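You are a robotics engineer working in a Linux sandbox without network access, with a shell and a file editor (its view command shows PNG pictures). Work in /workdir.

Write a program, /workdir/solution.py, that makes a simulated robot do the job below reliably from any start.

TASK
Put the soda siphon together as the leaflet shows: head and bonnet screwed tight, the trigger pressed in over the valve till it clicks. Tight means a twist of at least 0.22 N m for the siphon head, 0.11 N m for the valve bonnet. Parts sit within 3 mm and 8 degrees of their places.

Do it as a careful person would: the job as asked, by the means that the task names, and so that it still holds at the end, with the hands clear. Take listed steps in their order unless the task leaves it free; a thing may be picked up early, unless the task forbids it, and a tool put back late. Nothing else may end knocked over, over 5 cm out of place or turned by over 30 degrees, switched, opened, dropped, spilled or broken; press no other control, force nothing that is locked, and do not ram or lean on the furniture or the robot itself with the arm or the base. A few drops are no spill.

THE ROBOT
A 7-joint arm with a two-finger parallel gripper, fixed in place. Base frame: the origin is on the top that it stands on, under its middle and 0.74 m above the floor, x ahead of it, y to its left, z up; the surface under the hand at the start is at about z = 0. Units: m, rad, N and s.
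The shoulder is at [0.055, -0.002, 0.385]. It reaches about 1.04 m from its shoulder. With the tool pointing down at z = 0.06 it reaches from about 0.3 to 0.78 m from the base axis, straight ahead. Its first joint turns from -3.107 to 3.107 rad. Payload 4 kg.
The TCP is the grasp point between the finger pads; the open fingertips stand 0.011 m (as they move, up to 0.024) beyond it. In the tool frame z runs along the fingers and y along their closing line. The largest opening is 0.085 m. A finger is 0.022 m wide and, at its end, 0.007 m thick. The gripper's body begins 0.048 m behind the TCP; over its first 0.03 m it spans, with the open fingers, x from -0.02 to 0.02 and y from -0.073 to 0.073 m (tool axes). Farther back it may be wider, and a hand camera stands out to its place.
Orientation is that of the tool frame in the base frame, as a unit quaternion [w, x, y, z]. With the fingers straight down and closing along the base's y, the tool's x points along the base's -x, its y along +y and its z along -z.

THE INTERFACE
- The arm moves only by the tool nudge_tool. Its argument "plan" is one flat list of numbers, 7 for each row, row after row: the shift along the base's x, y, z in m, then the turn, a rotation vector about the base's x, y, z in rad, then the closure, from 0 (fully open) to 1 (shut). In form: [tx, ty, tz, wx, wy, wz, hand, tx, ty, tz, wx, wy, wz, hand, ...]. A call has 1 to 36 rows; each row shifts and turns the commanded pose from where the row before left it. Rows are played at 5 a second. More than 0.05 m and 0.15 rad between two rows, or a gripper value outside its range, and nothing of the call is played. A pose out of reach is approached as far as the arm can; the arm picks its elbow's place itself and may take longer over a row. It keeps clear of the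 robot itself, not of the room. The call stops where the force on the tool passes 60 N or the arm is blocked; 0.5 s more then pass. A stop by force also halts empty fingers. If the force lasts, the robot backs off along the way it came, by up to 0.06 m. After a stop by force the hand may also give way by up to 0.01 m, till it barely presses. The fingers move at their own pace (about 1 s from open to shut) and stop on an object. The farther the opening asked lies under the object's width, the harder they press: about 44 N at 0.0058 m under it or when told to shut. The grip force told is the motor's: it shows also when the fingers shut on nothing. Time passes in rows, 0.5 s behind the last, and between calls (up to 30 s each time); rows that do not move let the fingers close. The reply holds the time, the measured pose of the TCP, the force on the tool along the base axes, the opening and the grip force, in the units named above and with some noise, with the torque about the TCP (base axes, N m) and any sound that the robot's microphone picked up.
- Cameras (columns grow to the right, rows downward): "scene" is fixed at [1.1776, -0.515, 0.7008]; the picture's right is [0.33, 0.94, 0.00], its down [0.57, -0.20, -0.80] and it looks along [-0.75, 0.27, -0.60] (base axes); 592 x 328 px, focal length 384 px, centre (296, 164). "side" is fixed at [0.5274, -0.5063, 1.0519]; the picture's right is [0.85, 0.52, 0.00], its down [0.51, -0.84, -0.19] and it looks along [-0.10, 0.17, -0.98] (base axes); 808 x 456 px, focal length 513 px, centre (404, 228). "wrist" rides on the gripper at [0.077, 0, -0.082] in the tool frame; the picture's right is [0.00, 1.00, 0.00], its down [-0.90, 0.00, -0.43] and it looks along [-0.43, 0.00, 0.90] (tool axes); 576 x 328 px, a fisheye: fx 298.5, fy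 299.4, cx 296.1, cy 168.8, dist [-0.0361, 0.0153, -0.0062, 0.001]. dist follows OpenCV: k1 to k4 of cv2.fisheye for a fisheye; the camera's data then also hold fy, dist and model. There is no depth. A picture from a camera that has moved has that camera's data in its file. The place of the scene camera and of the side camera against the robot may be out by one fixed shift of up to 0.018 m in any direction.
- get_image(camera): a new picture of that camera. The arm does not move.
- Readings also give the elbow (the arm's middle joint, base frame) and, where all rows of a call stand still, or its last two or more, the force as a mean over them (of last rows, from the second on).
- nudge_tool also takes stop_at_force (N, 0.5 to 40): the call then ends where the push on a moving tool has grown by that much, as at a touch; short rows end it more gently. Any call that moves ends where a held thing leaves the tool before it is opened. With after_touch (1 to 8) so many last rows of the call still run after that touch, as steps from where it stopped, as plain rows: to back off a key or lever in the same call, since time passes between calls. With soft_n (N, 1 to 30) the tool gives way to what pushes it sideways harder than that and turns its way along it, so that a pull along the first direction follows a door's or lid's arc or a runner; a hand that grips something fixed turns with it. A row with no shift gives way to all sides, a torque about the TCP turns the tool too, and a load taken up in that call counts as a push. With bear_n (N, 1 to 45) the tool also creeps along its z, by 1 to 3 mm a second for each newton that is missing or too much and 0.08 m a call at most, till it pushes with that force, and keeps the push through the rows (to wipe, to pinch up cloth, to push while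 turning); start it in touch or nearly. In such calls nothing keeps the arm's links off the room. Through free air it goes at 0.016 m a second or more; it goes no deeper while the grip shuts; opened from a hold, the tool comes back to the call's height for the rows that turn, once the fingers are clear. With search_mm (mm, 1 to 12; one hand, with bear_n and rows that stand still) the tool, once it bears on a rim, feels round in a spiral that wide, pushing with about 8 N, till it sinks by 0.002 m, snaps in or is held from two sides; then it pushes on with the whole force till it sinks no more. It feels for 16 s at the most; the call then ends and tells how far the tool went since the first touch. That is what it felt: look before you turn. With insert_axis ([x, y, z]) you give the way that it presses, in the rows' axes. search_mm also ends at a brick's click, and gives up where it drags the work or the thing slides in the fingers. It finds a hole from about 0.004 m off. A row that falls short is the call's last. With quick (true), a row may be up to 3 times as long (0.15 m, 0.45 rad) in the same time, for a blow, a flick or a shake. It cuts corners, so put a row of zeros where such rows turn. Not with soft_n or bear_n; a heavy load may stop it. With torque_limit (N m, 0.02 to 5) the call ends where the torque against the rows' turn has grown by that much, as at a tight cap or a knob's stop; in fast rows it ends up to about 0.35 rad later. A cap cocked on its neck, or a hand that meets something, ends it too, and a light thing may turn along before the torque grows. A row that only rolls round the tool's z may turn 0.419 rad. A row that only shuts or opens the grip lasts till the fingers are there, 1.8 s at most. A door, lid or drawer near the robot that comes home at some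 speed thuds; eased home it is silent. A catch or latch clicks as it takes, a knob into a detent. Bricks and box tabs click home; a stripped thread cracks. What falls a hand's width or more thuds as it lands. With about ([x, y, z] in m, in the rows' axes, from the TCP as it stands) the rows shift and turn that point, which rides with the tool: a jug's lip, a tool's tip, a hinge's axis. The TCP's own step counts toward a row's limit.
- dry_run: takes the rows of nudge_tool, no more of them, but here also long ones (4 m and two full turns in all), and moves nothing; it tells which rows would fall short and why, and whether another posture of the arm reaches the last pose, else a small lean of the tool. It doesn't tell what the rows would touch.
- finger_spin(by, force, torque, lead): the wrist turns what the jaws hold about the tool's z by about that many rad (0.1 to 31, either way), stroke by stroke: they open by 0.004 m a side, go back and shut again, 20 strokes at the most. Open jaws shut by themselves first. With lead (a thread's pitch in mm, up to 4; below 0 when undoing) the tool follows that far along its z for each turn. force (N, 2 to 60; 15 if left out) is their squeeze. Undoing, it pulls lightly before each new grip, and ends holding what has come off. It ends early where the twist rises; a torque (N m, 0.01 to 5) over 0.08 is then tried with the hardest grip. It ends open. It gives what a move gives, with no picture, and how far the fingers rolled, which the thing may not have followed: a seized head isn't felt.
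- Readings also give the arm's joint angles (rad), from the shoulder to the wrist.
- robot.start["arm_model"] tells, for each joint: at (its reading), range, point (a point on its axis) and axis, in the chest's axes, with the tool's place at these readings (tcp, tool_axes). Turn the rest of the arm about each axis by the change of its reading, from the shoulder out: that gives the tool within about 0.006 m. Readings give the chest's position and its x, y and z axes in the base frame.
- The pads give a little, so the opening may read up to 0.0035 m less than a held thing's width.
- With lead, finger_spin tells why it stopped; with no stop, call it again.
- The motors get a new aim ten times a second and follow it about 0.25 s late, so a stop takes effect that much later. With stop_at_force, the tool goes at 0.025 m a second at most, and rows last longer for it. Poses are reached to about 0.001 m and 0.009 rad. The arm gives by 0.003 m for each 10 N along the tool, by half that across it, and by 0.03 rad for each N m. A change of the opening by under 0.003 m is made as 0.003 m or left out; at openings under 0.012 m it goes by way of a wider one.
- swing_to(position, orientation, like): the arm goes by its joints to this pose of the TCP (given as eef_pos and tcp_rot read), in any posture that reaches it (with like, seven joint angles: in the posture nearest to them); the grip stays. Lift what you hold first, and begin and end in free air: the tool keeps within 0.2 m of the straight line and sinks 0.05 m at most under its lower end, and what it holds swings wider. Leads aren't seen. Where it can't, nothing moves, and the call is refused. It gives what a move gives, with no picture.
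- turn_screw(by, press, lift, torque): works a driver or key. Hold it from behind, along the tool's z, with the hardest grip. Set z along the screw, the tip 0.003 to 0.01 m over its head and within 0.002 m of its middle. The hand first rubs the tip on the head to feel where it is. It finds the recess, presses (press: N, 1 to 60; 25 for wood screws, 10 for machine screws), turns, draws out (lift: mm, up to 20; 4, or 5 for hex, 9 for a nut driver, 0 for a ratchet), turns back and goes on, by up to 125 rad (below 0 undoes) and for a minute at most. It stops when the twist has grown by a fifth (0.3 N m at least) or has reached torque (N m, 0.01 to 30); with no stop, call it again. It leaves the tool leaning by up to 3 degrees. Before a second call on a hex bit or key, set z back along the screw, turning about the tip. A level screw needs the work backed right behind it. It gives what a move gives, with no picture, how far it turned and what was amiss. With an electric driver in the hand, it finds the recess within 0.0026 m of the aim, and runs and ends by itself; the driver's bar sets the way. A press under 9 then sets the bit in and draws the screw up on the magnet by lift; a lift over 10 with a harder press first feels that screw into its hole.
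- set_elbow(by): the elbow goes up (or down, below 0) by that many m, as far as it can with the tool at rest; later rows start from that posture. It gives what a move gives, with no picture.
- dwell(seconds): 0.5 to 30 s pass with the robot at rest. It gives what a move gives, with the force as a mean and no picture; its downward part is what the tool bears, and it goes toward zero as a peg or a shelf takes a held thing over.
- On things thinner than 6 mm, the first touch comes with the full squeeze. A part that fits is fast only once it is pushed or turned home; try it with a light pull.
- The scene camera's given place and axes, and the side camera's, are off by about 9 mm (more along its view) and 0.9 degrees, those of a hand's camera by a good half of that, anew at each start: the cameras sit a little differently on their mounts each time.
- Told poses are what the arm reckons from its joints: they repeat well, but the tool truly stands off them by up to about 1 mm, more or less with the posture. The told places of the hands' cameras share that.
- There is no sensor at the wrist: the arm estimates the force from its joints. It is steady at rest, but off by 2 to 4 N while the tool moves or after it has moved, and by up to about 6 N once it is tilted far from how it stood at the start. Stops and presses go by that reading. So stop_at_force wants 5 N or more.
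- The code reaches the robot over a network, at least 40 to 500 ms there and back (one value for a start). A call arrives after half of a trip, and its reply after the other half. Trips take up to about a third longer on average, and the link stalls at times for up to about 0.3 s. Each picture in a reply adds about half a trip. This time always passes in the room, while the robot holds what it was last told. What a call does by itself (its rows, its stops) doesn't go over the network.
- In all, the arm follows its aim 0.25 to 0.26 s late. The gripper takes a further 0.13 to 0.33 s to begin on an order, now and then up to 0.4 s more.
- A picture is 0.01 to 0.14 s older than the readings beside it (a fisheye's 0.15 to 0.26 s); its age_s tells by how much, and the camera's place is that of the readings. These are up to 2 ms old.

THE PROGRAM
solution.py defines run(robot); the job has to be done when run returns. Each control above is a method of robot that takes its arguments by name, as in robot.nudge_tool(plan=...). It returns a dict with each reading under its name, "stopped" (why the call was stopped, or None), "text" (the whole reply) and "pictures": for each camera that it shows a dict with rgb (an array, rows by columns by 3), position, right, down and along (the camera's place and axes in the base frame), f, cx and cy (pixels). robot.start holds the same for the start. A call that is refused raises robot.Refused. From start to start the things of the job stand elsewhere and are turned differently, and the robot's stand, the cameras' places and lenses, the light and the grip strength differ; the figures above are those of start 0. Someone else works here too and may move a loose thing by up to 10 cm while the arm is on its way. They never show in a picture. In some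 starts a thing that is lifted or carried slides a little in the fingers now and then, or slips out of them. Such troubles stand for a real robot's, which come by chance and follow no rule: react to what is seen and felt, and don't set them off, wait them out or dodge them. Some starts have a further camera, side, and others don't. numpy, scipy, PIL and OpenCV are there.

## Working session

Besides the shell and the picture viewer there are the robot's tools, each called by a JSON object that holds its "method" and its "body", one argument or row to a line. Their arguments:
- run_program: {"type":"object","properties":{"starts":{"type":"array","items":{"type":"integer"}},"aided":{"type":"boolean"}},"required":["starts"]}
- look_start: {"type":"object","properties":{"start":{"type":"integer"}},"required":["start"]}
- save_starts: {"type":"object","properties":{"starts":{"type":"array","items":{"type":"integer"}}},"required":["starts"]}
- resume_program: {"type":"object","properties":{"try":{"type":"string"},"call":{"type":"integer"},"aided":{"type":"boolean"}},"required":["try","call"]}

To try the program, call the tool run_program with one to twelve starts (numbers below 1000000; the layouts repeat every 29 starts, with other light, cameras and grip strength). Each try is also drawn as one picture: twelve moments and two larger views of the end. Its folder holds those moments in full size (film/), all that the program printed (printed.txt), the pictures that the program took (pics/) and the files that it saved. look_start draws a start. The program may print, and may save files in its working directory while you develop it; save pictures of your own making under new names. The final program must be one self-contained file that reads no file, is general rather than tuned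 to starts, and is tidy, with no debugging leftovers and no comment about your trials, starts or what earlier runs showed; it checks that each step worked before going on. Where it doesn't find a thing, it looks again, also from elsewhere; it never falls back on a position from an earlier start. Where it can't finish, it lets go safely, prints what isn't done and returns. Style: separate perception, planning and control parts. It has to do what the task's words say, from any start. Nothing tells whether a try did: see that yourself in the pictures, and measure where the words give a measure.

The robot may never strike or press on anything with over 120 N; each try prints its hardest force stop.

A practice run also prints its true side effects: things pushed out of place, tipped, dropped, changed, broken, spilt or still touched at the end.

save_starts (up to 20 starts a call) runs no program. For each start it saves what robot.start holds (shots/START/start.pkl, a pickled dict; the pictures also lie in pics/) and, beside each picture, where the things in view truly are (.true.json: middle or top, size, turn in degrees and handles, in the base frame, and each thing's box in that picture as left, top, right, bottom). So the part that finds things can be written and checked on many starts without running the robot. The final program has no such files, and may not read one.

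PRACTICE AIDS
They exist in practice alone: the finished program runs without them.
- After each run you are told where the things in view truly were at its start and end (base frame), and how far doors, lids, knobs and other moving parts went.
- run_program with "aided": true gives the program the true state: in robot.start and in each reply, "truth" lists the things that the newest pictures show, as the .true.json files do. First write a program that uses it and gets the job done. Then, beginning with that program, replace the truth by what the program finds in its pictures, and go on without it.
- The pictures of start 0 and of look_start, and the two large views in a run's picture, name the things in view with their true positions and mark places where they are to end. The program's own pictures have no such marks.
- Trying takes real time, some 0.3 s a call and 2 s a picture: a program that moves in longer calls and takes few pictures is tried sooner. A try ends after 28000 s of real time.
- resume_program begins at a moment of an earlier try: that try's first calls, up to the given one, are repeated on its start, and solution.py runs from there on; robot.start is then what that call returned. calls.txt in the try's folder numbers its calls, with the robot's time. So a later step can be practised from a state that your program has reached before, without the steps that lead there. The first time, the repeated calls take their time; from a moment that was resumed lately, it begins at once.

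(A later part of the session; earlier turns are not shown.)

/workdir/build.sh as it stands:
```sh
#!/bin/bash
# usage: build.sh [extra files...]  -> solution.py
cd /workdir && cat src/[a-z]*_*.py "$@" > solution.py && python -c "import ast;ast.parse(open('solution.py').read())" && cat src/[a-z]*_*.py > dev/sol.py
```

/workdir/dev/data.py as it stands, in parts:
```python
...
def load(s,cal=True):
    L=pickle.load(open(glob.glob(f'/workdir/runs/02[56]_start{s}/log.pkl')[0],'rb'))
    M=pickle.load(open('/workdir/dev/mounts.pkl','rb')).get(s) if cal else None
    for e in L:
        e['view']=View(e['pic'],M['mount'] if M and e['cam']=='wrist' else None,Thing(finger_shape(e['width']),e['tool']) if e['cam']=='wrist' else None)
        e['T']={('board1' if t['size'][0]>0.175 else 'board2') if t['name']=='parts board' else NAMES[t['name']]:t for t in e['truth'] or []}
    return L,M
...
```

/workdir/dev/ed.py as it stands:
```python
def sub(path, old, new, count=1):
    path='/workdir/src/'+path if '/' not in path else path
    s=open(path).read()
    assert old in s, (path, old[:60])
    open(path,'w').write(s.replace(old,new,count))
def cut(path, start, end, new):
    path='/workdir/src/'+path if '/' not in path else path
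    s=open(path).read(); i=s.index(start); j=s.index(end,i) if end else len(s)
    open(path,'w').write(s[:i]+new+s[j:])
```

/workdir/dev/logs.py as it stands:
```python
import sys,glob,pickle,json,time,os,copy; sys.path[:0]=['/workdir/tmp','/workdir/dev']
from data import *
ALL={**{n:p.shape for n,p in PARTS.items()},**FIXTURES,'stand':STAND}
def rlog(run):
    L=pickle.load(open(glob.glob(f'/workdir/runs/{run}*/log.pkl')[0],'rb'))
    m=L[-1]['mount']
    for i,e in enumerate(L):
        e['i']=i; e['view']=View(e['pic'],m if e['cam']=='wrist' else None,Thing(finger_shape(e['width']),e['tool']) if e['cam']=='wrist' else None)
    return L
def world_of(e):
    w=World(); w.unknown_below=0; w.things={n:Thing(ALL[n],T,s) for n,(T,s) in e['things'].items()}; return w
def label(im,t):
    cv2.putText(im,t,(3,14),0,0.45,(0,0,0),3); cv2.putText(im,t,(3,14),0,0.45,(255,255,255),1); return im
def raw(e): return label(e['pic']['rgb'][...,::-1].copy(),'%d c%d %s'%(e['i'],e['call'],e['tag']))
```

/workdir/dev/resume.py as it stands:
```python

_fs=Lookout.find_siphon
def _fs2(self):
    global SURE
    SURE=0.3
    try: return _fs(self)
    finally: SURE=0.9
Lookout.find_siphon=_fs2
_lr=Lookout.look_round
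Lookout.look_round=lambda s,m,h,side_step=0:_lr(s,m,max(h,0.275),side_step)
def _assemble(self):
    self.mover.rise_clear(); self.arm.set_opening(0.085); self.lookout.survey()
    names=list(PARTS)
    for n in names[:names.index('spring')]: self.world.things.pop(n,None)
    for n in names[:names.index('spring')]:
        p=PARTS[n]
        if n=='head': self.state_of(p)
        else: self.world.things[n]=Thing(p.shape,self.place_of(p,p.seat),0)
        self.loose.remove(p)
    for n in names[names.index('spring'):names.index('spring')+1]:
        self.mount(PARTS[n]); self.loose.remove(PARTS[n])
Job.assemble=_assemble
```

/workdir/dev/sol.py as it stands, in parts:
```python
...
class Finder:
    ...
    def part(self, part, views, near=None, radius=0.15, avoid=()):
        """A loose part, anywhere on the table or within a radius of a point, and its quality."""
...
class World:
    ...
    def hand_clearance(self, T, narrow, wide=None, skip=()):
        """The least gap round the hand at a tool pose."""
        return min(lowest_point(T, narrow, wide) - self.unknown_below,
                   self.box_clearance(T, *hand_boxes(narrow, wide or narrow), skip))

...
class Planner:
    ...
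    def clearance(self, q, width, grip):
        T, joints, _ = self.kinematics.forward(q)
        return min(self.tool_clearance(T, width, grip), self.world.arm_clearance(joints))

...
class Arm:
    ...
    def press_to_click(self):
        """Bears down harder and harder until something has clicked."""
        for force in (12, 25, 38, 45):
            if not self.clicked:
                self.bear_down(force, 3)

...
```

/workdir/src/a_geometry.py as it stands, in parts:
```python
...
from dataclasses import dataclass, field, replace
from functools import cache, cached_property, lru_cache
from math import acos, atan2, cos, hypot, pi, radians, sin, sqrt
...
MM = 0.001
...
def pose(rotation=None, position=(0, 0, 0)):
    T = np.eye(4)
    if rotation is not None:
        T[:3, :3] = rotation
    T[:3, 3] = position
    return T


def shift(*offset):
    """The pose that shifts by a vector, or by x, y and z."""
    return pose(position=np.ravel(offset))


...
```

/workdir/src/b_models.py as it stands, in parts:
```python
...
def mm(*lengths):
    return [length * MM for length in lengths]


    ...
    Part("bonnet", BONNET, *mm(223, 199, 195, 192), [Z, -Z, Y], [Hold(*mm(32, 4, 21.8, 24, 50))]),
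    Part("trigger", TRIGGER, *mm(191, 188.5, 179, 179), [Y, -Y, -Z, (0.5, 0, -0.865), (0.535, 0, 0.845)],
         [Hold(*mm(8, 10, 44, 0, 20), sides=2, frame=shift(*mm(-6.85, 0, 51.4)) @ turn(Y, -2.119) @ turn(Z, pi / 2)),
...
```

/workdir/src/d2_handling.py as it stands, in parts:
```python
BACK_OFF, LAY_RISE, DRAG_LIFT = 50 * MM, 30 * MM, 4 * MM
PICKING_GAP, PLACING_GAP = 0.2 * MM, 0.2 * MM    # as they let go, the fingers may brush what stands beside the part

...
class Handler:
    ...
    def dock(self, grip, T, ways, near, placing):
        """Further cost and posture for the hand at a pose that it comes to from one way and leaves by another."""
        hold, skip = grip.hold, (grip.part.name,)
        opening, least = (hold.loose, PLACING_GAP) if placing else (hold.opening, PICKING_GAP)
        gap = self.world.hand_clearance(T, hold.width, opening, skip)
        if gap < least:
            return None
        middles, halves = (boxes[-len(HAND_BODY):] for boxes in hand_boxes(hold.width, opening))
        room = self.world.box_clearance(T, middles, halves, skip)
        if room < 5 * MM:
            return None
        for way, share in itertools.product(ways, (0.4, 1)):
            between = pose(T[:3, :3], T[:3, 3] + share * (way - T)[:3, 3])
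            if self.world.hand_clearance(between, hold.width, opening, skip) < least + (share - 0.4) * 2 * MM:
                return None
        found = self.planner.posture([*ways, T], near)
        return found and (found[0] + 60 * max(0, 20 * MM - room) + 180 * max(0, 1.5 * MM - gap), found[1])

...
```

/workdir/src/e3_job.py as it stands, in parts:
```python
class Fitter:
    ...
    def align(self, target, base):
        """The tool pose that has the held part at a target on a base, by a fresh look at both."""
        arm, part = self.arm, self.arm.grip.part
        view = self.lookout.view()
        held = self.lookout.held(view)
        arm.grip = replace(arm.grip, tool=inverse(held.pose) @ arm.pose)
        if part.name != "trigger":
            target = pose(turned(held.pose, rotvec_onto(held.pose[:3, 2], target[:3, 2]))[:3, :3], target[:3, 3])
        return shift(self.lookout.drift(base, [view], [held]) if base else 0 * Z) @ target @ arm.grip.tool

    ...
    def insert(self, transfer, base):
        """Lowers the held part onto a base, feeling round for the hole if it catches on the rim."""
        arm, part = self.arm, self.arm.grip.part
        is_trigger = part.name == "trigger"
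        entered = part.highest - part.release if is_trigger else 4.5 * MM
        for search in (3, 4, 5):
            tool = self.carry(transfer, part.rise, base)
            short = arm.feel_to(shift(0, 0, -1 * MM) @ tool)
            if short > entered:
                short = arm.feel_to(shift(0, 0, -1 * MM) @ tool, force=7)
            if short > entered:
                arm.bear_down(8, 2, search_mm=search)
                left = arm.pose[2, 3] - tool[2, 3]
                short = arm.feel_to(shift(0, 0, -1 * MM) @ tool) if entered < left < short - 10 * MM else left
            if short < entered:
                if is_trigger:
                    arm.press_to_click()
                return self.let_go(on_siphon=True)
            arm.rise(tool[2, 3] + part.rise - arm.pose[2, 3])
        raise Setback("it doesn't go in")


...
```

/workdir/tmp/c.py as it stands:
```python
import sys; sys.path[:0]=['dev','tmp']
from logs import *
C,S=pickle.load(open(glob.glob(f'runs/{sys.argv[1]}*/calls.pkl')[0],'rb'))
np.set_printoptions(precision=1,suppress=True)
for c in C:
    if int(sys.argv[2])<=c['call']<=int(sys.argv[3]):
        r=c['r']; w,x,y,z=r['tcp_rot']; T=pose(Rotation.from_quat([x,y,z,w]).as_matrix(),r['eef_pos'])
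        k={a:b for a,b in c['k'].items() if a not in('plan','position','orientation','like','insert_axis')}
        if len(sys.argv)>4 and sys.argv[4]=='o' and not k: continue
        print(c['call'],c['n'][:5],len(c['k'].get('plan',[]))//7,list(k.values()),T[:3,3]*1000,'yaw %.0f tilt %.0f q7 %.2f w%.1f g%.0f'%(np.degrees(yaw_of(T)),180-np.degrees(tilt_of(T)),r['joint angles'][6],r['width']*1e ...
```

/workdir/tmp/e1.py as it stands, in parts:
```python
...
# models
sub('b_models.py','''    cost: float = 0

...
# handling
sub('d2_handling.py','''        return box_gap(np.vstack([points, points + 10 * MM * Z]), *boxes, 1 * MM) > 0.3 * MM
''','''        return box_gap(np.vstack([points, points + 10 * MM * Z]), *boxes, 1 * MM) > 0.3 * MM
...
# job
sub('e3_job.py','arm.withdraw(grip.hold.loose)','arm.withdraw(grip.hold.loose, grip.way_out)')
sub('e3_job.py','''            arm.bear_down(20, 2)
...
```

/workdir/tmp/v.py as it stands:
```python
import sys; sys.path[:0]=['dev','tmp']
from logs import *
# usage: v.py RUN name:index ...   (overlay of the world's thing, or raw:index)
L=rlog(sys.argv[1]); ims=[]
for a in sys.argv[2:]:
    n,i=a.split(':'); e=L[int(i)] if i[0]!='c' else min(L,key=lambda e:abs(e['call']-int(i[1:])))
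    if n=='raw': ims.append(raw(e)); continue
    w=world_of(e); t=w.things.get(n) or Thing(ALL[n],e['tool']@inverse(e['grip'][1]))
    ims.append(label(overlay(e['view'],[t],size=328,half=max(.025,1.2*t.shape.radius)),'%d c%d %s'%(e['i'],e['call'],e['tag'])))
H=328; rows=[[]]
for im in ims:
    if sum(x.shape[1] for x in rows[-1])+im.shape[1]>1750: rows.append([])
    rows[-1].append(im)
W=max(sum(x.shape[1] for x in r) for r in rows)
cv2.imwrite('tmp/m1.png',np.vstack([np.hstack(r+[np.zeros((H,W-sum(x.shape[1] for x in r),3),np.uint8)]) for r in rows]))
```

```bash
cd /workdir && PYTHONPATH=dev python - <<'E'
from ed import *
sub('d2_handling.py',"PICKING_GAP, PLACING_GAP = 0.2 * MM, 0.2 * MM    # as they let go, the fingers may brush what stands beside the part",
"PICKING_GAP, PLACING_GAP = 0.2 * MM, -2 * MM    # as they let go, the fingers may brush what is under them")
sub('d2_handling.py',"""        gap = self.world.hand_clearance(T, hold.width, opening, skip)
        if gap < least:
            return None
""","""        clearance = partial(self.world.hand_clearance, narrow=hold.width, wide=opening, skip=skip)
        gap = clearance(T)
        if gap < least or (gap < 0 and clearance(shift(0, 0, -least) @ T) < 0):
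            return None
""")
sub('d2_handling.py',"""            between = pose(T[:3, :3], T[:3, 3] + share * (way - T)[:3, 3])
            if self.world.hand_clearance(between, hold.width, opening, skip) < least + (share - 0.4) * 2 * MM:
""","""            if clearance(shift(share * (way - T)[:3, 3]) @ T) < least + (share - 0.4) * 2 * MM:
""")
sub('e3_job.py',"""                if is_trigger:
                    arm.press_to_click()
""","")
sub('e3_job.py',"""        is_trigger = part.name == "trigger"
        entered = part.highest - part.release if is_trigger else 4.5 * MM
""","""        entered = part.highest - part.release if part.name == "trigger" else 4.5 * MM
""")
E
grep -n "^from\|^import" src/a_geometry.py; sed -i 's/^from functools import cache, cached_property, lru_cache$/from functools import cache, cached_property, lru_cache, partial/' src/a_geometry.py; grep -n functools src/a_geometry.py; sed -n 85,95p runs/041_start90/trace.txt | cut -c1-150; python tmp/c.py 041_start90 288 300
```

```text
6:import itertools
7:from collections import Counter
8:from contextlib import contextmanager, suppress
9:from dataclasses import dataclass, field, replace
10:from functools import cache, cached_property, lru_cache
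11:from math import acos, atan2, cos, hypot, pi, radians, sin, sqrt
13:import cv2
14:import numpy as np
15:from scipy.spatial.transform import Rotation
10:from functools import cache, cached_property, lru_cache, partial
[278 631s] state_of bonnet set on
[284 646s]     screw_bonnet nudge bear_n=6,torque=0.45 [549.4 -10.8 223.5] F [-2.4, 1.0, 8.5] tz 0.08 w32.0 []
[285 692s]     screw_bonnet finge by=8,force=15,torque=0.18,lead=1 [550.  -10.5 221.4] F [-0.8, -0.4, -0.1] tz 0.03 w48.0 ['fingers rolled: 7.994']
[286 736s]     screw_bonnet finge by=8,force=15,torque=0.18,lead=1 [549.9 -10.4 220.9] F [-0.1, -0.5, -1.5] tz 0.0 w48.0 ['fingers rolled: 7.33', 'sto
[287 749s]     screw_bonnet finge by=8,force=15,torque=0.18,lead=1 [549.9 -10.1 220.9] F [0.2, -0.7, 0.2] tz 0.06 w48.0 ['fingers rolled: 0.035', 'sto
[293 760s] refit_head err[-0.5 -0.3 -0.7] tilt 0/0 yaw 2/4
[293 760s] on_siphon bonnet q1.55 off [ 0.  -0.1 -0.8] err[-0.5 -0.4 -0.9] tilt 1/0
[293 760s] state_of bonnet home
[300 774s] note trigger q1.32 n2 err[-1.4 -0.  -0.5] tilt 90/90 yaw -1/-1
[300 774s] locate trigger at [ 285.6 -142.     6.5]
[300 774s] transfer trigger a72 back4 up0 tilt18 g0.2 c3.3
288 nudge 1 [] [549.9 -10.1 220.9] yaw -77 tilt 1 q7 -1.06 w50.8 g0 [0.2, -0.6, 0.1] 0.06 
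289 nudge 6 [] [550.4 -10.8 271.1] yaw -77 tilt 1 q7 -1.09 w50.8 g0 [1.6, 0.7, -1.4] -0.12 
290 swing 0 [] [549.5   5.1 289.8] yaw -90 tilt 11 q7 -1.34 w50.8 g0 [-0.1, -0.7, -2.4] -0.07 
292 swing 0 [] [535.6 -18.1 289.4] yaw 30 tilt 11 q7 0.46 w50.8 g0 [0.0, 0.5, 0.7] 0.05 
294 swing 0 [] [ 280.  -139.   119.4] yaw -30 tilt 11 q7 0.02 w50.8 g0 [0.4, -0.6, -1.8] -0.14 
295 swing 0 [] [ 279.7 -139.1   99.2] yaw -30 tilt 11 q7 0.02 w50.8 g0 [0.4, 0.8, 0.2] 0.07 
297 swing 0 [] [ 278.7 -138.3  120. ] yaw -30 tilt 11 q7 0.02 w50.8 g0 [0.2, 0.4, -1.3] -0.01 
298 swing 0 [] [ 296.6 -175.4  119.9] yaw 167 tilt 20 q7 -1.72 w50.8 g0 [0.5, 0.9, -1.2] -0.05 
299 swing 0 [] [ 296.5 -175.2   92.1] yaw 168 tilt 20 q7 -1.72 w50.8 g0 [0.7, -1.3, 0.9] 0.14 
```

```bash
cd /workdir && python dev/mkresume.py 041_start90 293 trigger && ./build.sh dev/trace.py dev/resume.py
```

```text
(no output)
```

{"method": "resume_program", "body": {
  "try": "041_start90",
  "call": 293,
  "aided": true
}}

```text
start 90: the program ran to its end; ended at 845 s after 44 calls; force stops 0; side effects: none; picture: runs/043_start90/film.png
truly, at the start (base frame, m): dip tube middle [0.83, -0.09, 0.078], turned 153.0 degrees; neck seal middle [0.776, -0.063, 0.027], turned 153.0 degrees; valve stem middle [0.527, -0.097, 0.023], turned -138.0 degrees; valve spring middle [0.386, -0.14, 0.012], turned 20.0 degrees; siphon head middle [0.515, 0.093, 0.016], turned -48.0 degrees; valve bonnet middle [0.373, 0.145, 0.011], turned 173.0 degrees; siphon trigger middle [0.287, -0.142, 0.007], turned -1.0 degrees
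truly, at the end (base frame, m): dip tube middle [0.551, -0.01, 0.106], turned 14.0 degrees; neck seal middle [0.551, -0.009, 0.16], turned 48.0 degrees; valve stem middle [0.55, -0.01, 0.2], turned -136.0 degrees; valve spring middle [0.549, -0.01, 0.196], turned 46.0 degrees; siphon head middle [0.561, -0.009, 0.172], turned 4.0 degrees; valve bonnet middle [0.55, -0.01, 0.203], turned 161.0 degrees; siphon trigger middle [0.515, -0.012, 0.206], turned 1.0 degrees; siphon bottle middle [0.55, -0.01, 0.078], turned 179.0 degrees; parts board middle [0.31, -0.05, 0.017], turned 180.0 degrees; leaflet middle [0.668, -0.294, 0.133], turned 177.0 degrees
The siphon is put together.
```

```bash
cd /workdir && cut -c1-200 runs/043_start90/trace.txt; python tmp/c.py 043_start90 12 50; python tmp/v.py 043_start90 raw:c12 raw:c22 trigger:c22 bonnet:c22 raw:c28 raw:c31
```

```text
[7 769s] note trigger q1.32 n2 err[-1.8  0.2 -0.5] tilt 90/90 yaw -1/-1
[7 769s] locate trigger at [ 285.2 -141.8    6.5]
[7 769s] transfer trigger a108 back4 up0 tilt18 g0.2 c2.7
[12 781s] confirm q1.20 err[-1.7  0.2 -0.5] tilt 90/90 yaw -1/-1
[16 788s] pick w7.6 f40
[21 798s] held trigger moved [-0.6  0.3 -0.1] rot [-0.  -0.6 -0.2] e0.72 err[-1.4  0.1 -0.3] tilt 1/0 yaw 1/1
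[21 798s] drift bonnet [-0.   0.3  0.3]
[25 806s] insert z180.6
[32 816s] on_siphon trigger q1.45 off [ 0.9 -0.6  1.3] err[-1.3 -0.1 -0.3] tilt 0/0 yaw 1/1
[32 816s] state_of trigger home
[36 825s]     press_trigger nudge stop_a=6 [518.5 -12.  258.9] F [0.2, -0.4, 0.5] tz -0.07 w0.0 ['stopped in row 10: force']
[37 828s]     press_trigger nudge bear_n=12 [518.8 -12.  258.7] F [-3.4, -0.3, 11.5] tz -0.06 w0.0 []
[38 832s]     press_trigger nudge bear_n=25 [518.8 -11.7 257.6] F [-6.4, -0.9, 25.9] tz -0.02 w0.0 ['heard: snap']
[43 842s] on_siphon trigger q1.36 off [ 1.2 -0.9  0.5] err[-1.2 -0.4  0.8] tilt 1/0 yaw 1/1
[43 842s] state_of trigger home
13 nudge 2 [] [ 270.8 -158.6   65.7] yaw -32 tilt 18 q7 0.02 w20.0 g0 [0.6, 0.0, -0.2] 0.06 
14 nudge 10 [6] [ 261.  -152.    27.6] yaw -32 tilt 18 q7 0.02 w20.0 g0 [0.2, -0.8, 0.0] 0.04 
15 nudge 1 [] [ 260.9 -151.9   27.7] yaw -32 tilt 18 q7 0.02 w7.6 g40 [0.2, -1.0, -0.1] 0.03 
16 nudge 4 [] [ 261.3 -151.8   58. ] yaw -32 tilt 18 q7 0.02 w7.6 g40 [0.1, 0.0, -2.0] -0.1 
17 swing 0 [] [ 261.4 -151.8  120. ] yaw -32 tilt 18 q7 0.03 w7.6 g40 [-0.1, -1.0, -1.4] -0.2 
18 swing 0 [] [ 351.2 -150.4  168.7] yaw -38 tilt 46 q7 -0.65 w7.6 g40 [0.0, -0.1, -2.0] -0.03 
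19 swing 0 [] [487.6   8.9 320.1] yaw -19 tilt 81 q7 -1.33 w7.6 g40 [-0.8, 1.3, -1.3] 0.19 
20 swing 0 [] [488.3   8.4 238.4] yaw -19 tilt 81 q7 -1.42 w7.6 g40 [-0.7, 2.6, 0.8] 0.48 
22 nudge 2 [] [488.6   9.1 238.8] yaw -19 tilt 81 q7 -1.43 w7.6 g40 [-1.1, 2.9, 0.7] 0.44 
23 nudge 12 [6] [487.9   8.1 218.2] yaw -19 tilt 81 q7 -1.45 w7.6 g40 [0.9, 1.8, 3.6] 0.27 
24 nudge 1 [] [487.9   8.1 218.1] yaw -19 tilt 81 q7 -1.45 w12.4 g0 [0.4, 3.4, -0.3] 0.26 
25 nudge 6 [] [499.7  56.8 223.3] yaw -19 tilt 81 q7 -1.40 w12.4 g0 [-0.6, 1.1, 0.0] 0.3 
26 swing 0 [] [499.5  57.4 320.3] yaw -19 tilt 81 q7 -1.29 w12.4 g0 [-1.0, 2.2, -1.9] 0.28 
27 swing 0 [] [501.8  26.1 290.5] yaw -40 tilt 54 q7 -1.07 w12.4 g0 [-1.2, 1.5, 0.3] 0.23 
28 swing 0 [] [527.7  24.4 319.8] yaw -44 tilt 30 q7 -0.84 w12.4 g0 [-0.3, 0.8, -1.1] -0.06 
29 swing 0 [] [527.7  23.3 300.5] yaw -44 tilt 30 q7 -0.86 w12.4 g0 [0.4, 1.2, -0.1] 0.15 
31 swing 0 [] [553.2  -8.4 301.8] yaw -133 tilt 20 q7 -2.07 w12.4 g0 [0.3, 0.3, -1.3] -0.02 
33 nudge 1 [] [553.1  -8.3 301.6] yaw -133 tilt 20 q7 -2.07 w0.0 g32 [0.2, 0.1, -1.4] -0.02 
34 swing 0 [] [517.8 -11.3 309.3] yaw -88 tilt 0 q7 -1.51 w0.0 g32 [1.1, -0.9, -1.7] -0.05 
35 nudge 4 [] [517.8 -11.7 271.2] yaw -89 tilt 0 q7 -1.51 w0.0 g32 [-0.2, -1.4, 0.0] 0.0 
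36 nudge 10 [6] [518.5 -12.  258.9] yaw -89 tilt 0 q7 -1.50 w0.0 g31 [0.2, -0.4, 0.5] -0.07 stopped in row 10: the force o
37 nudge 15 [12] [518.8 -12.  258.7] yaw -88 tilt 0 q7 -1.50 w0.0 g31 [-3.4, -0.3, 11.5] -0.06 
38 nudge 15 [25] [518.8 -11.7 257.6] yaw -88 tilt 0 q7 -1.50 w0.0 g29 [-6.4, -0.9, 25.9] -0.02 
39 nudge 6 [] [518.  -12.1 294.1] yaw -88 tilt 0 q7 -1.50 w0.0 g33 [-0.9, -1.3, -0.7] -0.09 
40 swing 0 [] [517.4   4.3 309. ] yaw -90 tilt 11 q7 -1.34 w0.0 g32 [1.4, -0.7, -1.6] 0.1 
42 swing 0 [] [503.7 -19.3 309. ] yaw 30 tilt 11 q7 0.47 w0.0 g33 [-0.5, -0.6, -0.1] -0.01 
44 nudge 9 [] [503.4 -19.1 380.8] yaw 30 tilt 11 q7 0.49 w0.0 g33 [0.8, 0.7, -2.2] -0.24 
```

View /workdir/tmp/m1.png

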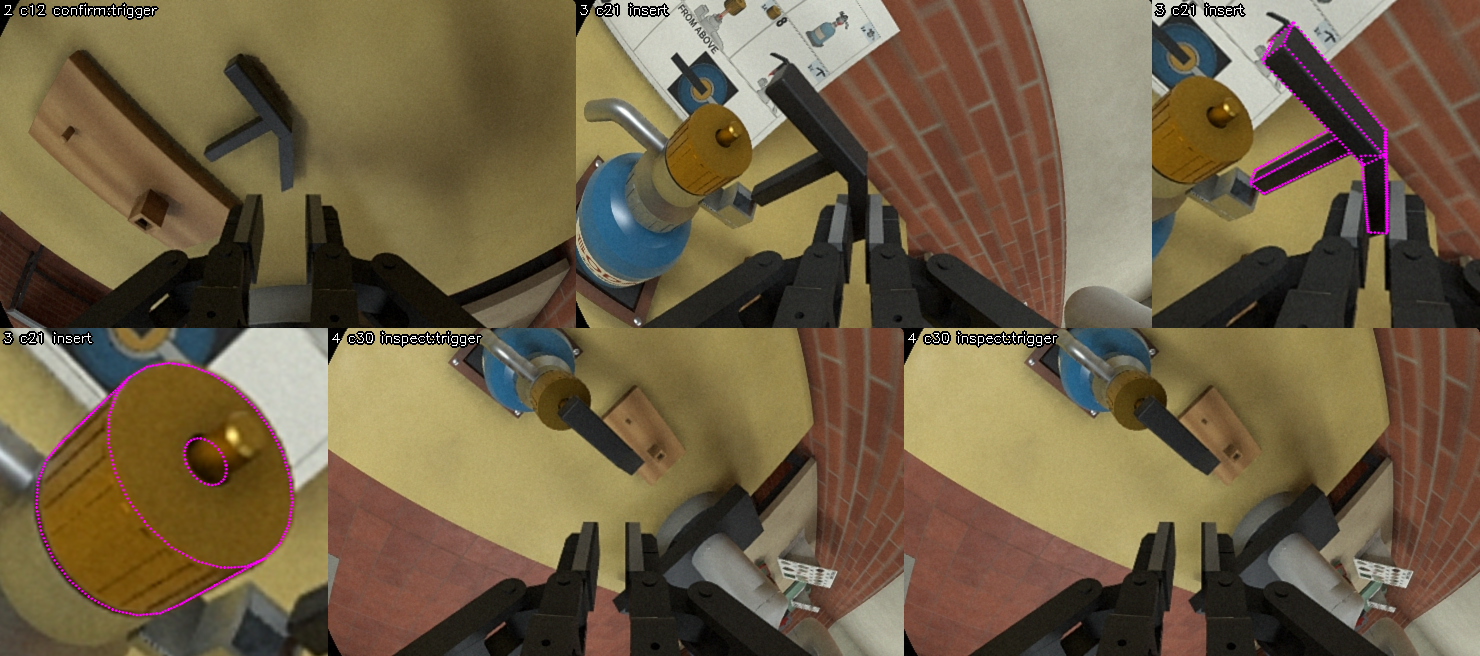

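```bash
cd /workdir && grep -c "search" runs/0[34]*/trace.txt | grep -v ":0" ; cat > tmp/se.py <<'E'
import pickle,numpy as np,glob,sys
np.set_printoptions(precision=1,suppress=True,linewidth=220)
for d in sorted(sum([glob.glob(f'/workdir/runs/{p}*_start*') for p in sys.argv[1:]],[])):
    try: C,S=pickle.load(open(d+'/calls.pkl','rb'))
    except Exception: continue
    for i,c in enumerate(C):
        if 'bear_n' in c['k'] and 'torque_limit' not in c['k'] and c['k']['bear_n'] in (8,20):
            print(d[-11:],c['tag'],c['call'],c['k']['bear_n'],'w%.1f'%(c['r']['width']*1e3),'dz %.1f'%((c['r']['eef_pos'][2]-C[i-1]['r']['eef_pos'][2])*1e3),np.array(c['r']['contact_force']),(c['r']['stopped'] or '')[:60])
            for j in (1,2):
                if i+j<len(C) and 'plan' in C[i+j]['k']:
                    want=np.reshape(C[i+j]['k']['plan'],(-1,7))[:,:3].sum(0)
                    print('      want',want*1e3,'err',(np.array(C[i+j]['r']['eef_pos'])-C[i+j-1]['r']['eef_pos']-want)*1e3,np.array(C[i+j]['r']['contact_force']),'w%.1f'%(C[i+j]['r']['width']*1e3))
E
python tmp/se.py 033 035 038 039 040 041 | head -90
```

```text
runs/030_start10/trace.txt:1
runs/030_start11/trace.txt:1
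runs/030_start12/trace.txt:1
runs/030_start2/trace.txt:1
runs/030_start4/trace.txt:2
runs/030_start7/trace.txt:1
runs/030_start9/trace.txt:1
runs/031_start15/trace.txt:2
runs/031_start17/trace.txt:1
runs/031_start18/trace.txt:1
runs/031_start19/trace.txt:1
runs/031_start7/trace.txt:1
runs/032_start17/trace.txt:1
runs/032_start20/trace.txt:1
runs/032_start21/trace.txt:1
runs/032_start24/trace.txt:1
runs/032_start27/trace.txt:2
runs/032_start28/trace.txt:2
runs/033_start23/trace.txt:2
runs/033_start27/trace.txt:2
runs/033_start29/trace.txt:2
runs/033_start31/trace.txt:4
runs/033_start32/trace.txt:1
runs/033_start34/trace.txt:1
runs/033_start35/trace.txt:2
runs/033_start48/trace.txt:1
runs/035_start30/trace.txt:1
runs/035_start41/trace.txt:1
runs/035_start43/trace.txt:1
runs/035_start44/trace.txt:1
runs/038_start55/trace.txt:1
runs/038_start57/trace.txt:30
runs/039_start46/trace.txt:1
runs/039_start49/trace.txt:1
runs/039_start54/trace.txt:1
runs/039_start62/trace.txt:6
runs/039_start63/trace.txt:1
runs/039_start65/trace.txt:2
runs/040_start70/trace.txt:1
runs/040_start71/trace.txt:1
runs/040_start72/trace.txt:1
runs/040_start75/trace.txt:1
runs/041_start79/trace.txt:1
runs/041_start81/trace.txt:1
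runs/041_start83/trace.txt:2
runs/041_start84/trace.txt:1
runs/041_start85/trace.txt:1
runs/041_start86/trace.txt:1
runs/041_start87/trace.txt:1
runs/041_start89/trace.txt:1
033_start23 insert 117 8 w40.3 dz -6.8 [-1.  -1.4 -0.2] stopped in row 10: it sank and bears again, or is held from 
      want [0. 0. 0.] err [0. 0. 0.] [-0.7 -1.4 -1. ] w52.0
      want [-19.4 -46.1  -0.6] err [ 0.1  0.2 -1.1] [ 0.6 -1.  -1.1] w52.0
033_start23 insert 241 8 w12.5 dz -11.0 [-0.2  1.7  0.1] stopped in row 10: it sank and bears again, or is held from 
      want [0. 0. 0.] err [0.1 0.  0. ] [ 0.2  1.6 -0.6] w17.6
      want [-1.2  1.9 49.9] err [-0.3  0.3 -0. ] [-1.1  0.1 -2.9] w17.6
033_start27 insert 215 8 w6.9 dz -22.8 [ 0.  -4.9  2.9] stopped in row 10: it sank and bears again, or is held from 
      want [0. 0. 0.] err [ 0.1  0.1 -0.2] [ 0.3 -4.4  2.4] w10.8
      want [32.8 11.7 35.8] err [-0.1 -0.6  0.4] [-0.1 -4.   0.8] w10.8
033_start27 insert 254 8 w11.6 dz -33.9 [-0.7 -0.2  1.5] stopped in row 10: it sank and bears again, or is held from 
      want [0. 0. 0.] err [ 0.1 -0.1  0. ] [-0.3 -0.4  0.6] w17.2
      want [-3.5 -0.3 49.9] err [-0.  -0.6  0.1] [ 0.2 -0.4 -0.2] w17.2
033_start29 insert 77 8 w26.0 dz -12.0 [4.2 2.1 9.5] 
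      want [0. 0. 0.] err [ 0.   0.2 -0.1] [0.7 0.3 1.7] w33.6
      want [-0.7 -0.5 50. ] err [-3.3 -0.1 -3.6] [ 0.1 -1.4 -0.3] w33.6
033_start29 insert 312 8 w8.0 dz -11.0 [-2.4  0.1  0. ] stopped in row 10: it sank and bears again, or is held from 
      want [0. 0. 0.] err [ 0.5 -0.3 -0.9] [-3.3  0.8 11. ] w8.0
      want [0. 0. 0.] err [-0.1  0.  -1.2] [-6.  -0.4 25.8] w8.0
033_start31 insert 83 8 w26.1 dz -5.0 [-0.5 -1.   2.1] stopped in row 10: it sank and bears again, or is held from 
      want [0. 0. 0.] err [ 0.  -0.1 -0.1] [-0.3 -1.1  1.6] w33.5
      want [-1.2 -0.4 50. ] err [ 0.3 -0.2  0.2] [-0.7 -0.4 -1.4] w33.5
033_start31 insert 376 8 w6.2 dz -1.1 [-0.2  3.1 12.7] 
      want [0.  0.  9.8] err [-1.4 -1.2 -4.5] [-1.7 -0.7  1.9] w6.2
033_start31 insert 385 8 w6.2 dz -0.6 [ 3.2 -1.1 10.2] 
      want [0.  0.  8.5] err [-3.8  0.  -4.8] [-1.3 -0.8  2.9] w6.2
033_start31 insert 396 8 w6.2 dz -18.5 [-1.2 -1.4  5. ] stopped in row 10: it sank and bears again, or is held from 
      want [ 0.   0.  26.3] err [ 0.4 -0.7  0.2] [-1.1 -0.9  2.3] w6.2
033_start32 insert 238 8 w11.6 dz -33.7 [-1.2 -0.2  2.5] stopped in row 10: it sank and bears again, or is held from 
      want [0. 0. 0.] err [ 0.   0.  -0.1] [-0.8  0.2  1.9] w17.2
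      want [-0.3 -1.8 50. ] err [ 0.2 -0.   0.4] [ 0.4 -0.9 -1.5] w17.2
033_start34 insert 237 8 w12.4 dz -33.5 [3.2 1.6 5.7] 
      want [0. 0. 0.] err [-0.4  0.4 -0.1] [-0.1 -1.4 -1.4] w17.6
      want [-0.1  1.5 50. ] err [-2.4 -2.3 -3.3] [-0.9 -1.2 -1. ] w17.6
033_start35 insert 273 8 w11.8 dz -11.0 [ 0.7 -0.2  0. ] stopped in row 10: it sank and bears again, or is held from 
      want [0. 0. 0.] err [ 0.   0.1 -0.1] [ 0.8 -0.1 -1.2] w17.1
      want [-2.4  0.8 49.9] err [-0.1 -0.   0.4] [ 0.6 -0.6 -2. ] w17.1
033_start35 insert 353 8 w8.0 dz -11.1 [-1.2  0.6 -0.7] stopped in row 10: it sank and bears again, or is held from 
      want [0. 0. 0.] err [-0.3  0.5 -1.6] [-2.2  2.4 12.7] w8.0
      want [0. 0. 0.] err [-0.4  0.1 -0.1] [-2.1  2.1 -1.2] w11.8
033_start48 insert 356 8 w7.9 dz -10.1 [2.8 0.1 4.2] stopped in row 10: it sank and bears again, or is held from 
      want [0. 0. 0.] err [ 0.2  0.3 -1.7] [ 0.5 -1.6 12.1] w7.9
      want [0. 0. 0.] err [ 0.2  0.1 -1.2] [-1.  -2.9 26.3] w7.9
035_start30 insert 211 8 w6.8 dz -4.1 [2.3 0.3 4.2] 
      want [0. 0. 0.] err [0.4 0.2 0. ] [-0.8 -2.4 -2.6] w10.9
      want [-37.9 -32.   -6.1] err [-2.3 -1.5 -4.3] [ 0.6 -3.2 -2.4] w10.9
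035_start41 insert 92 8 w26.5 dz -13.3 [ 0.3 -0.7  0.7] stopped in row 10: it sank and bears again, or is held from 
      want [0. 0. 0.] err [ 0.   0.  -0.1] [ 0.6 -0.7  0.1] w33.5
      want [-9.4 33.8 35.6] err [-0.1  0.2 -0. ] [ 1.5 -1.2  0.8] w33.5
035_start43 insert 75 8 w26.0 dz -12.2 [-1.1  0.4  2.4] stopped in row 10: it sank and bears again, or is held from 
      want [0. 0. 0.] err [ 0.  -0.1 -0.1] [-1.   0.3  2.3] w33.5
      want [-0.6 -0.6 50. ] err [-0.2 -0.   0.2] [-3.2 -0.5 -0.2] w33.5
035_start44 insert 78 8 w26.0 dz -13.5 [1.6 4.3 6.7] 
      want [0. 0. 0.] err [-0.3  0.   0. ] [ 0.6  1.8 -0.9] w33.6
      want [-0.2  0.5 50. ] err [-2.2 -2.2 -3.7] [0.  0.  0.1] w33.6
038_start55 insert 293 8 w11.6 dz -33.8 [-0.7 -4.3  9.5] 
      want [0. 0. 0.] err [0.2 0.6 0.1] [-0.2 -0.3 -1. ] w17.3
      want [ 1.5 -3.7 49.8] err [-1.4  3.9 -5.3] [-0.3  0.6  0.1] w17.3
038_start57 insert 437 8 w31.5 dz 0.1 [-0.4 -3.8  7.7] 
      want [ 0.   0.  25.6] err [ 0.4  3.3 -5.4] [-0.8 -0.3 -1.6] w31.5
038_start57 insert 444 8 w31.5 dz -14.8 [-1.7 -3.1  6.7] 
      want [ 0.   0.  25.9] err [-0.2  2.4 -4.8] [ 0.8 -0.6 -2.3] w31.5
038_start57 insert 451 8 w31.5 dz 0.6 [2.3 1.9 8.6] 
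      want [ 0.   0.  24.9] err [-2.8 -0.6 -5.1] [ 0.  -1.  -2.5] w31.5
038_start57 insert 485 8 w31.3 dz -14.6 [-5.3 -2.   8.1] 
      want [ 0.   0.  25.3] err [ 1.5  2.3 -5.8] [ 0.2 -0.6 -2.2] w31.3
038_start57 insert 492 8 w31.3 dz 0.0 [-1.2 -3.1  6.4] 
      want [ 0.   0.  25.6] err [-0.3  2.2 -4.4] [-1.1  0.6 -0.8] w31.3
038_start57 insert 499 8 w31.3 dz 0.3 [ 5.2 -0.9  5.6] 
      want [ 0.   0.  25.2] err [-4.1  0.2 -4. ] [-1.  -1.4 -2.1] w31.3
038_start57 insert 533 8 w31.3 dz -0.2 [-0.2 -3.9  6.6] 
      want [ 0.   0.  25.7] err [-0.2  3.5 -5.5] [-0.8 -0.1 -2.1] w31.3
038_start57 insert 542 8 w31.3 dz -0.1 [-2.2 -1.1  7. ] 
      want [ 0.   0.  10.5] err [-0.3  1.6 -4.5] [-0.4 -0.6 -2.4] w31.3
038_start57 insert 549 8 w31.3 dz 0.7 [2.3 0.6 4.7] 
      want [ 0.   0.  25.2] err [-2.  -0.3 -3.8] [ 0.3 -1.6 -0.4] w31.3
038_start57 insert 584 8 w31.5 dz -15.3 [ 1.1 -0.3  1. ] stopped in row 10: it sank and bears again, or is held from 
      want [ 0.   0.  25.4] err [0.1 0.  0.1] [ 0.7  0.  -0.9] w31.5
038_start57 insert 593 8 w31.3 dz -0.7 [-0.9 -1.8  7.5] 
      want [ 0.   0.  26.3] err [-0.8  2.2 -4.3] [-0.7 -0.1 -2.2] w31.3
038_start57 insert 600 8 w31.3 dz 0.3 [ 4.4 -1.4  6.9] 
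      want [ 0.   0.  25.5] err [-4.1  1.1 -4.3] [ 0.7  0.6 -1.3] w31.3
038_start57 insert 634 8 w31.3 dz -0.5 [-1.4 -2.   6.8] 
      want [ 0.   0.  25.8] err [ 0.5  2.1 -4.9] [-0.2 -0.6 -2.7] w31.3
038_start57 insert 643 8 w31.3 dz -0.3 [-2.1 -0.3  6.2] 
      want [ 0.   0.  25.9] err [ 1.3  2.2 -4.6] [ 0.5  0.  -2.6] w31.3
038_start57 insert 650 8 w31.3 dz 0.1 [ 2.9 -2.   7. ] 
      want [ 0.   0.  25.6] err [-3.3  2.  -5. ] [-1.1  0.1 -1.8] w31.3
038_start57 insert 796 8 w31.9 dz -0.1 [-4.4 -2.1  8.2] 
      want [ 0.   0.  25.3] err [ 2.2  1.3 -6. ] [-0.5 -1.1 -1.6] w31.9
038_start57 insert 803 8 w31.9 dz -14.5 [-0.5 -1.5  0.2] stopped in row 10: it sank and bears again, or is held from 
```

```bash
cd /workdir && PYTHONPATH=dev python - <<'E'
from ed import *
sub('b_models.py',"*mm(191, 188.5, 179, 179)","*mm(191, 188.5, 180.5, 179)")
sub('e3_job.py',"""        arm, part = self.arm, self.arm.grip.part
        entered = part.highest - part.release if part.name == "trigger" else 4.5 * MM
""","""        arm, part, entered = self.arm, self.arm.grip.part, 4.5 * MM
""")
E
sed -n '/Part("trigger"/,/^TRIGGER_SOCKET/p' src/b_models.py; awk 'length>120' src/*.py; ./build.sh dev/trace.py; rm -rf bak/src_043; cp -r src bak/src_043
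```

```text
    Part("trigger", TRIGGER, *mm(191, 188.5, 180.5, 179), [Y, -Y, -Z, (0.5, 0, -0.865), (0.535, 0, 0.845)],
         [Hold(*mm(8, 10, 44, 0, 20), sides=2, frame=shift(*mm(-6.85, 0, 51.4)) @ turn(Y, -2.119) @ turn(Z, pi / 2)),
          Hold(*mm(8, 13.2, 44, 0, 16), sides=2, frame=turn(Z, pi / 2), cost=0.5),
          Hold(*mm(8.3, 12, 38, 0, 20), sides=2, frame=shift(0, 0, 50.2 * MM) @ turn(Y, pi / 2) @ turn(Z, pi / 2),
               cost=1.0),
          Hold(*mm(13, -6, 20, 0, 26), sides=2, frame=shift(0, 0, 50.2 * MM) @ turn(Y, pi / 2), cost=0.5)],
         is_round=False)]}
TRIGGER_SOCKET = -32.1 * MM * X
```

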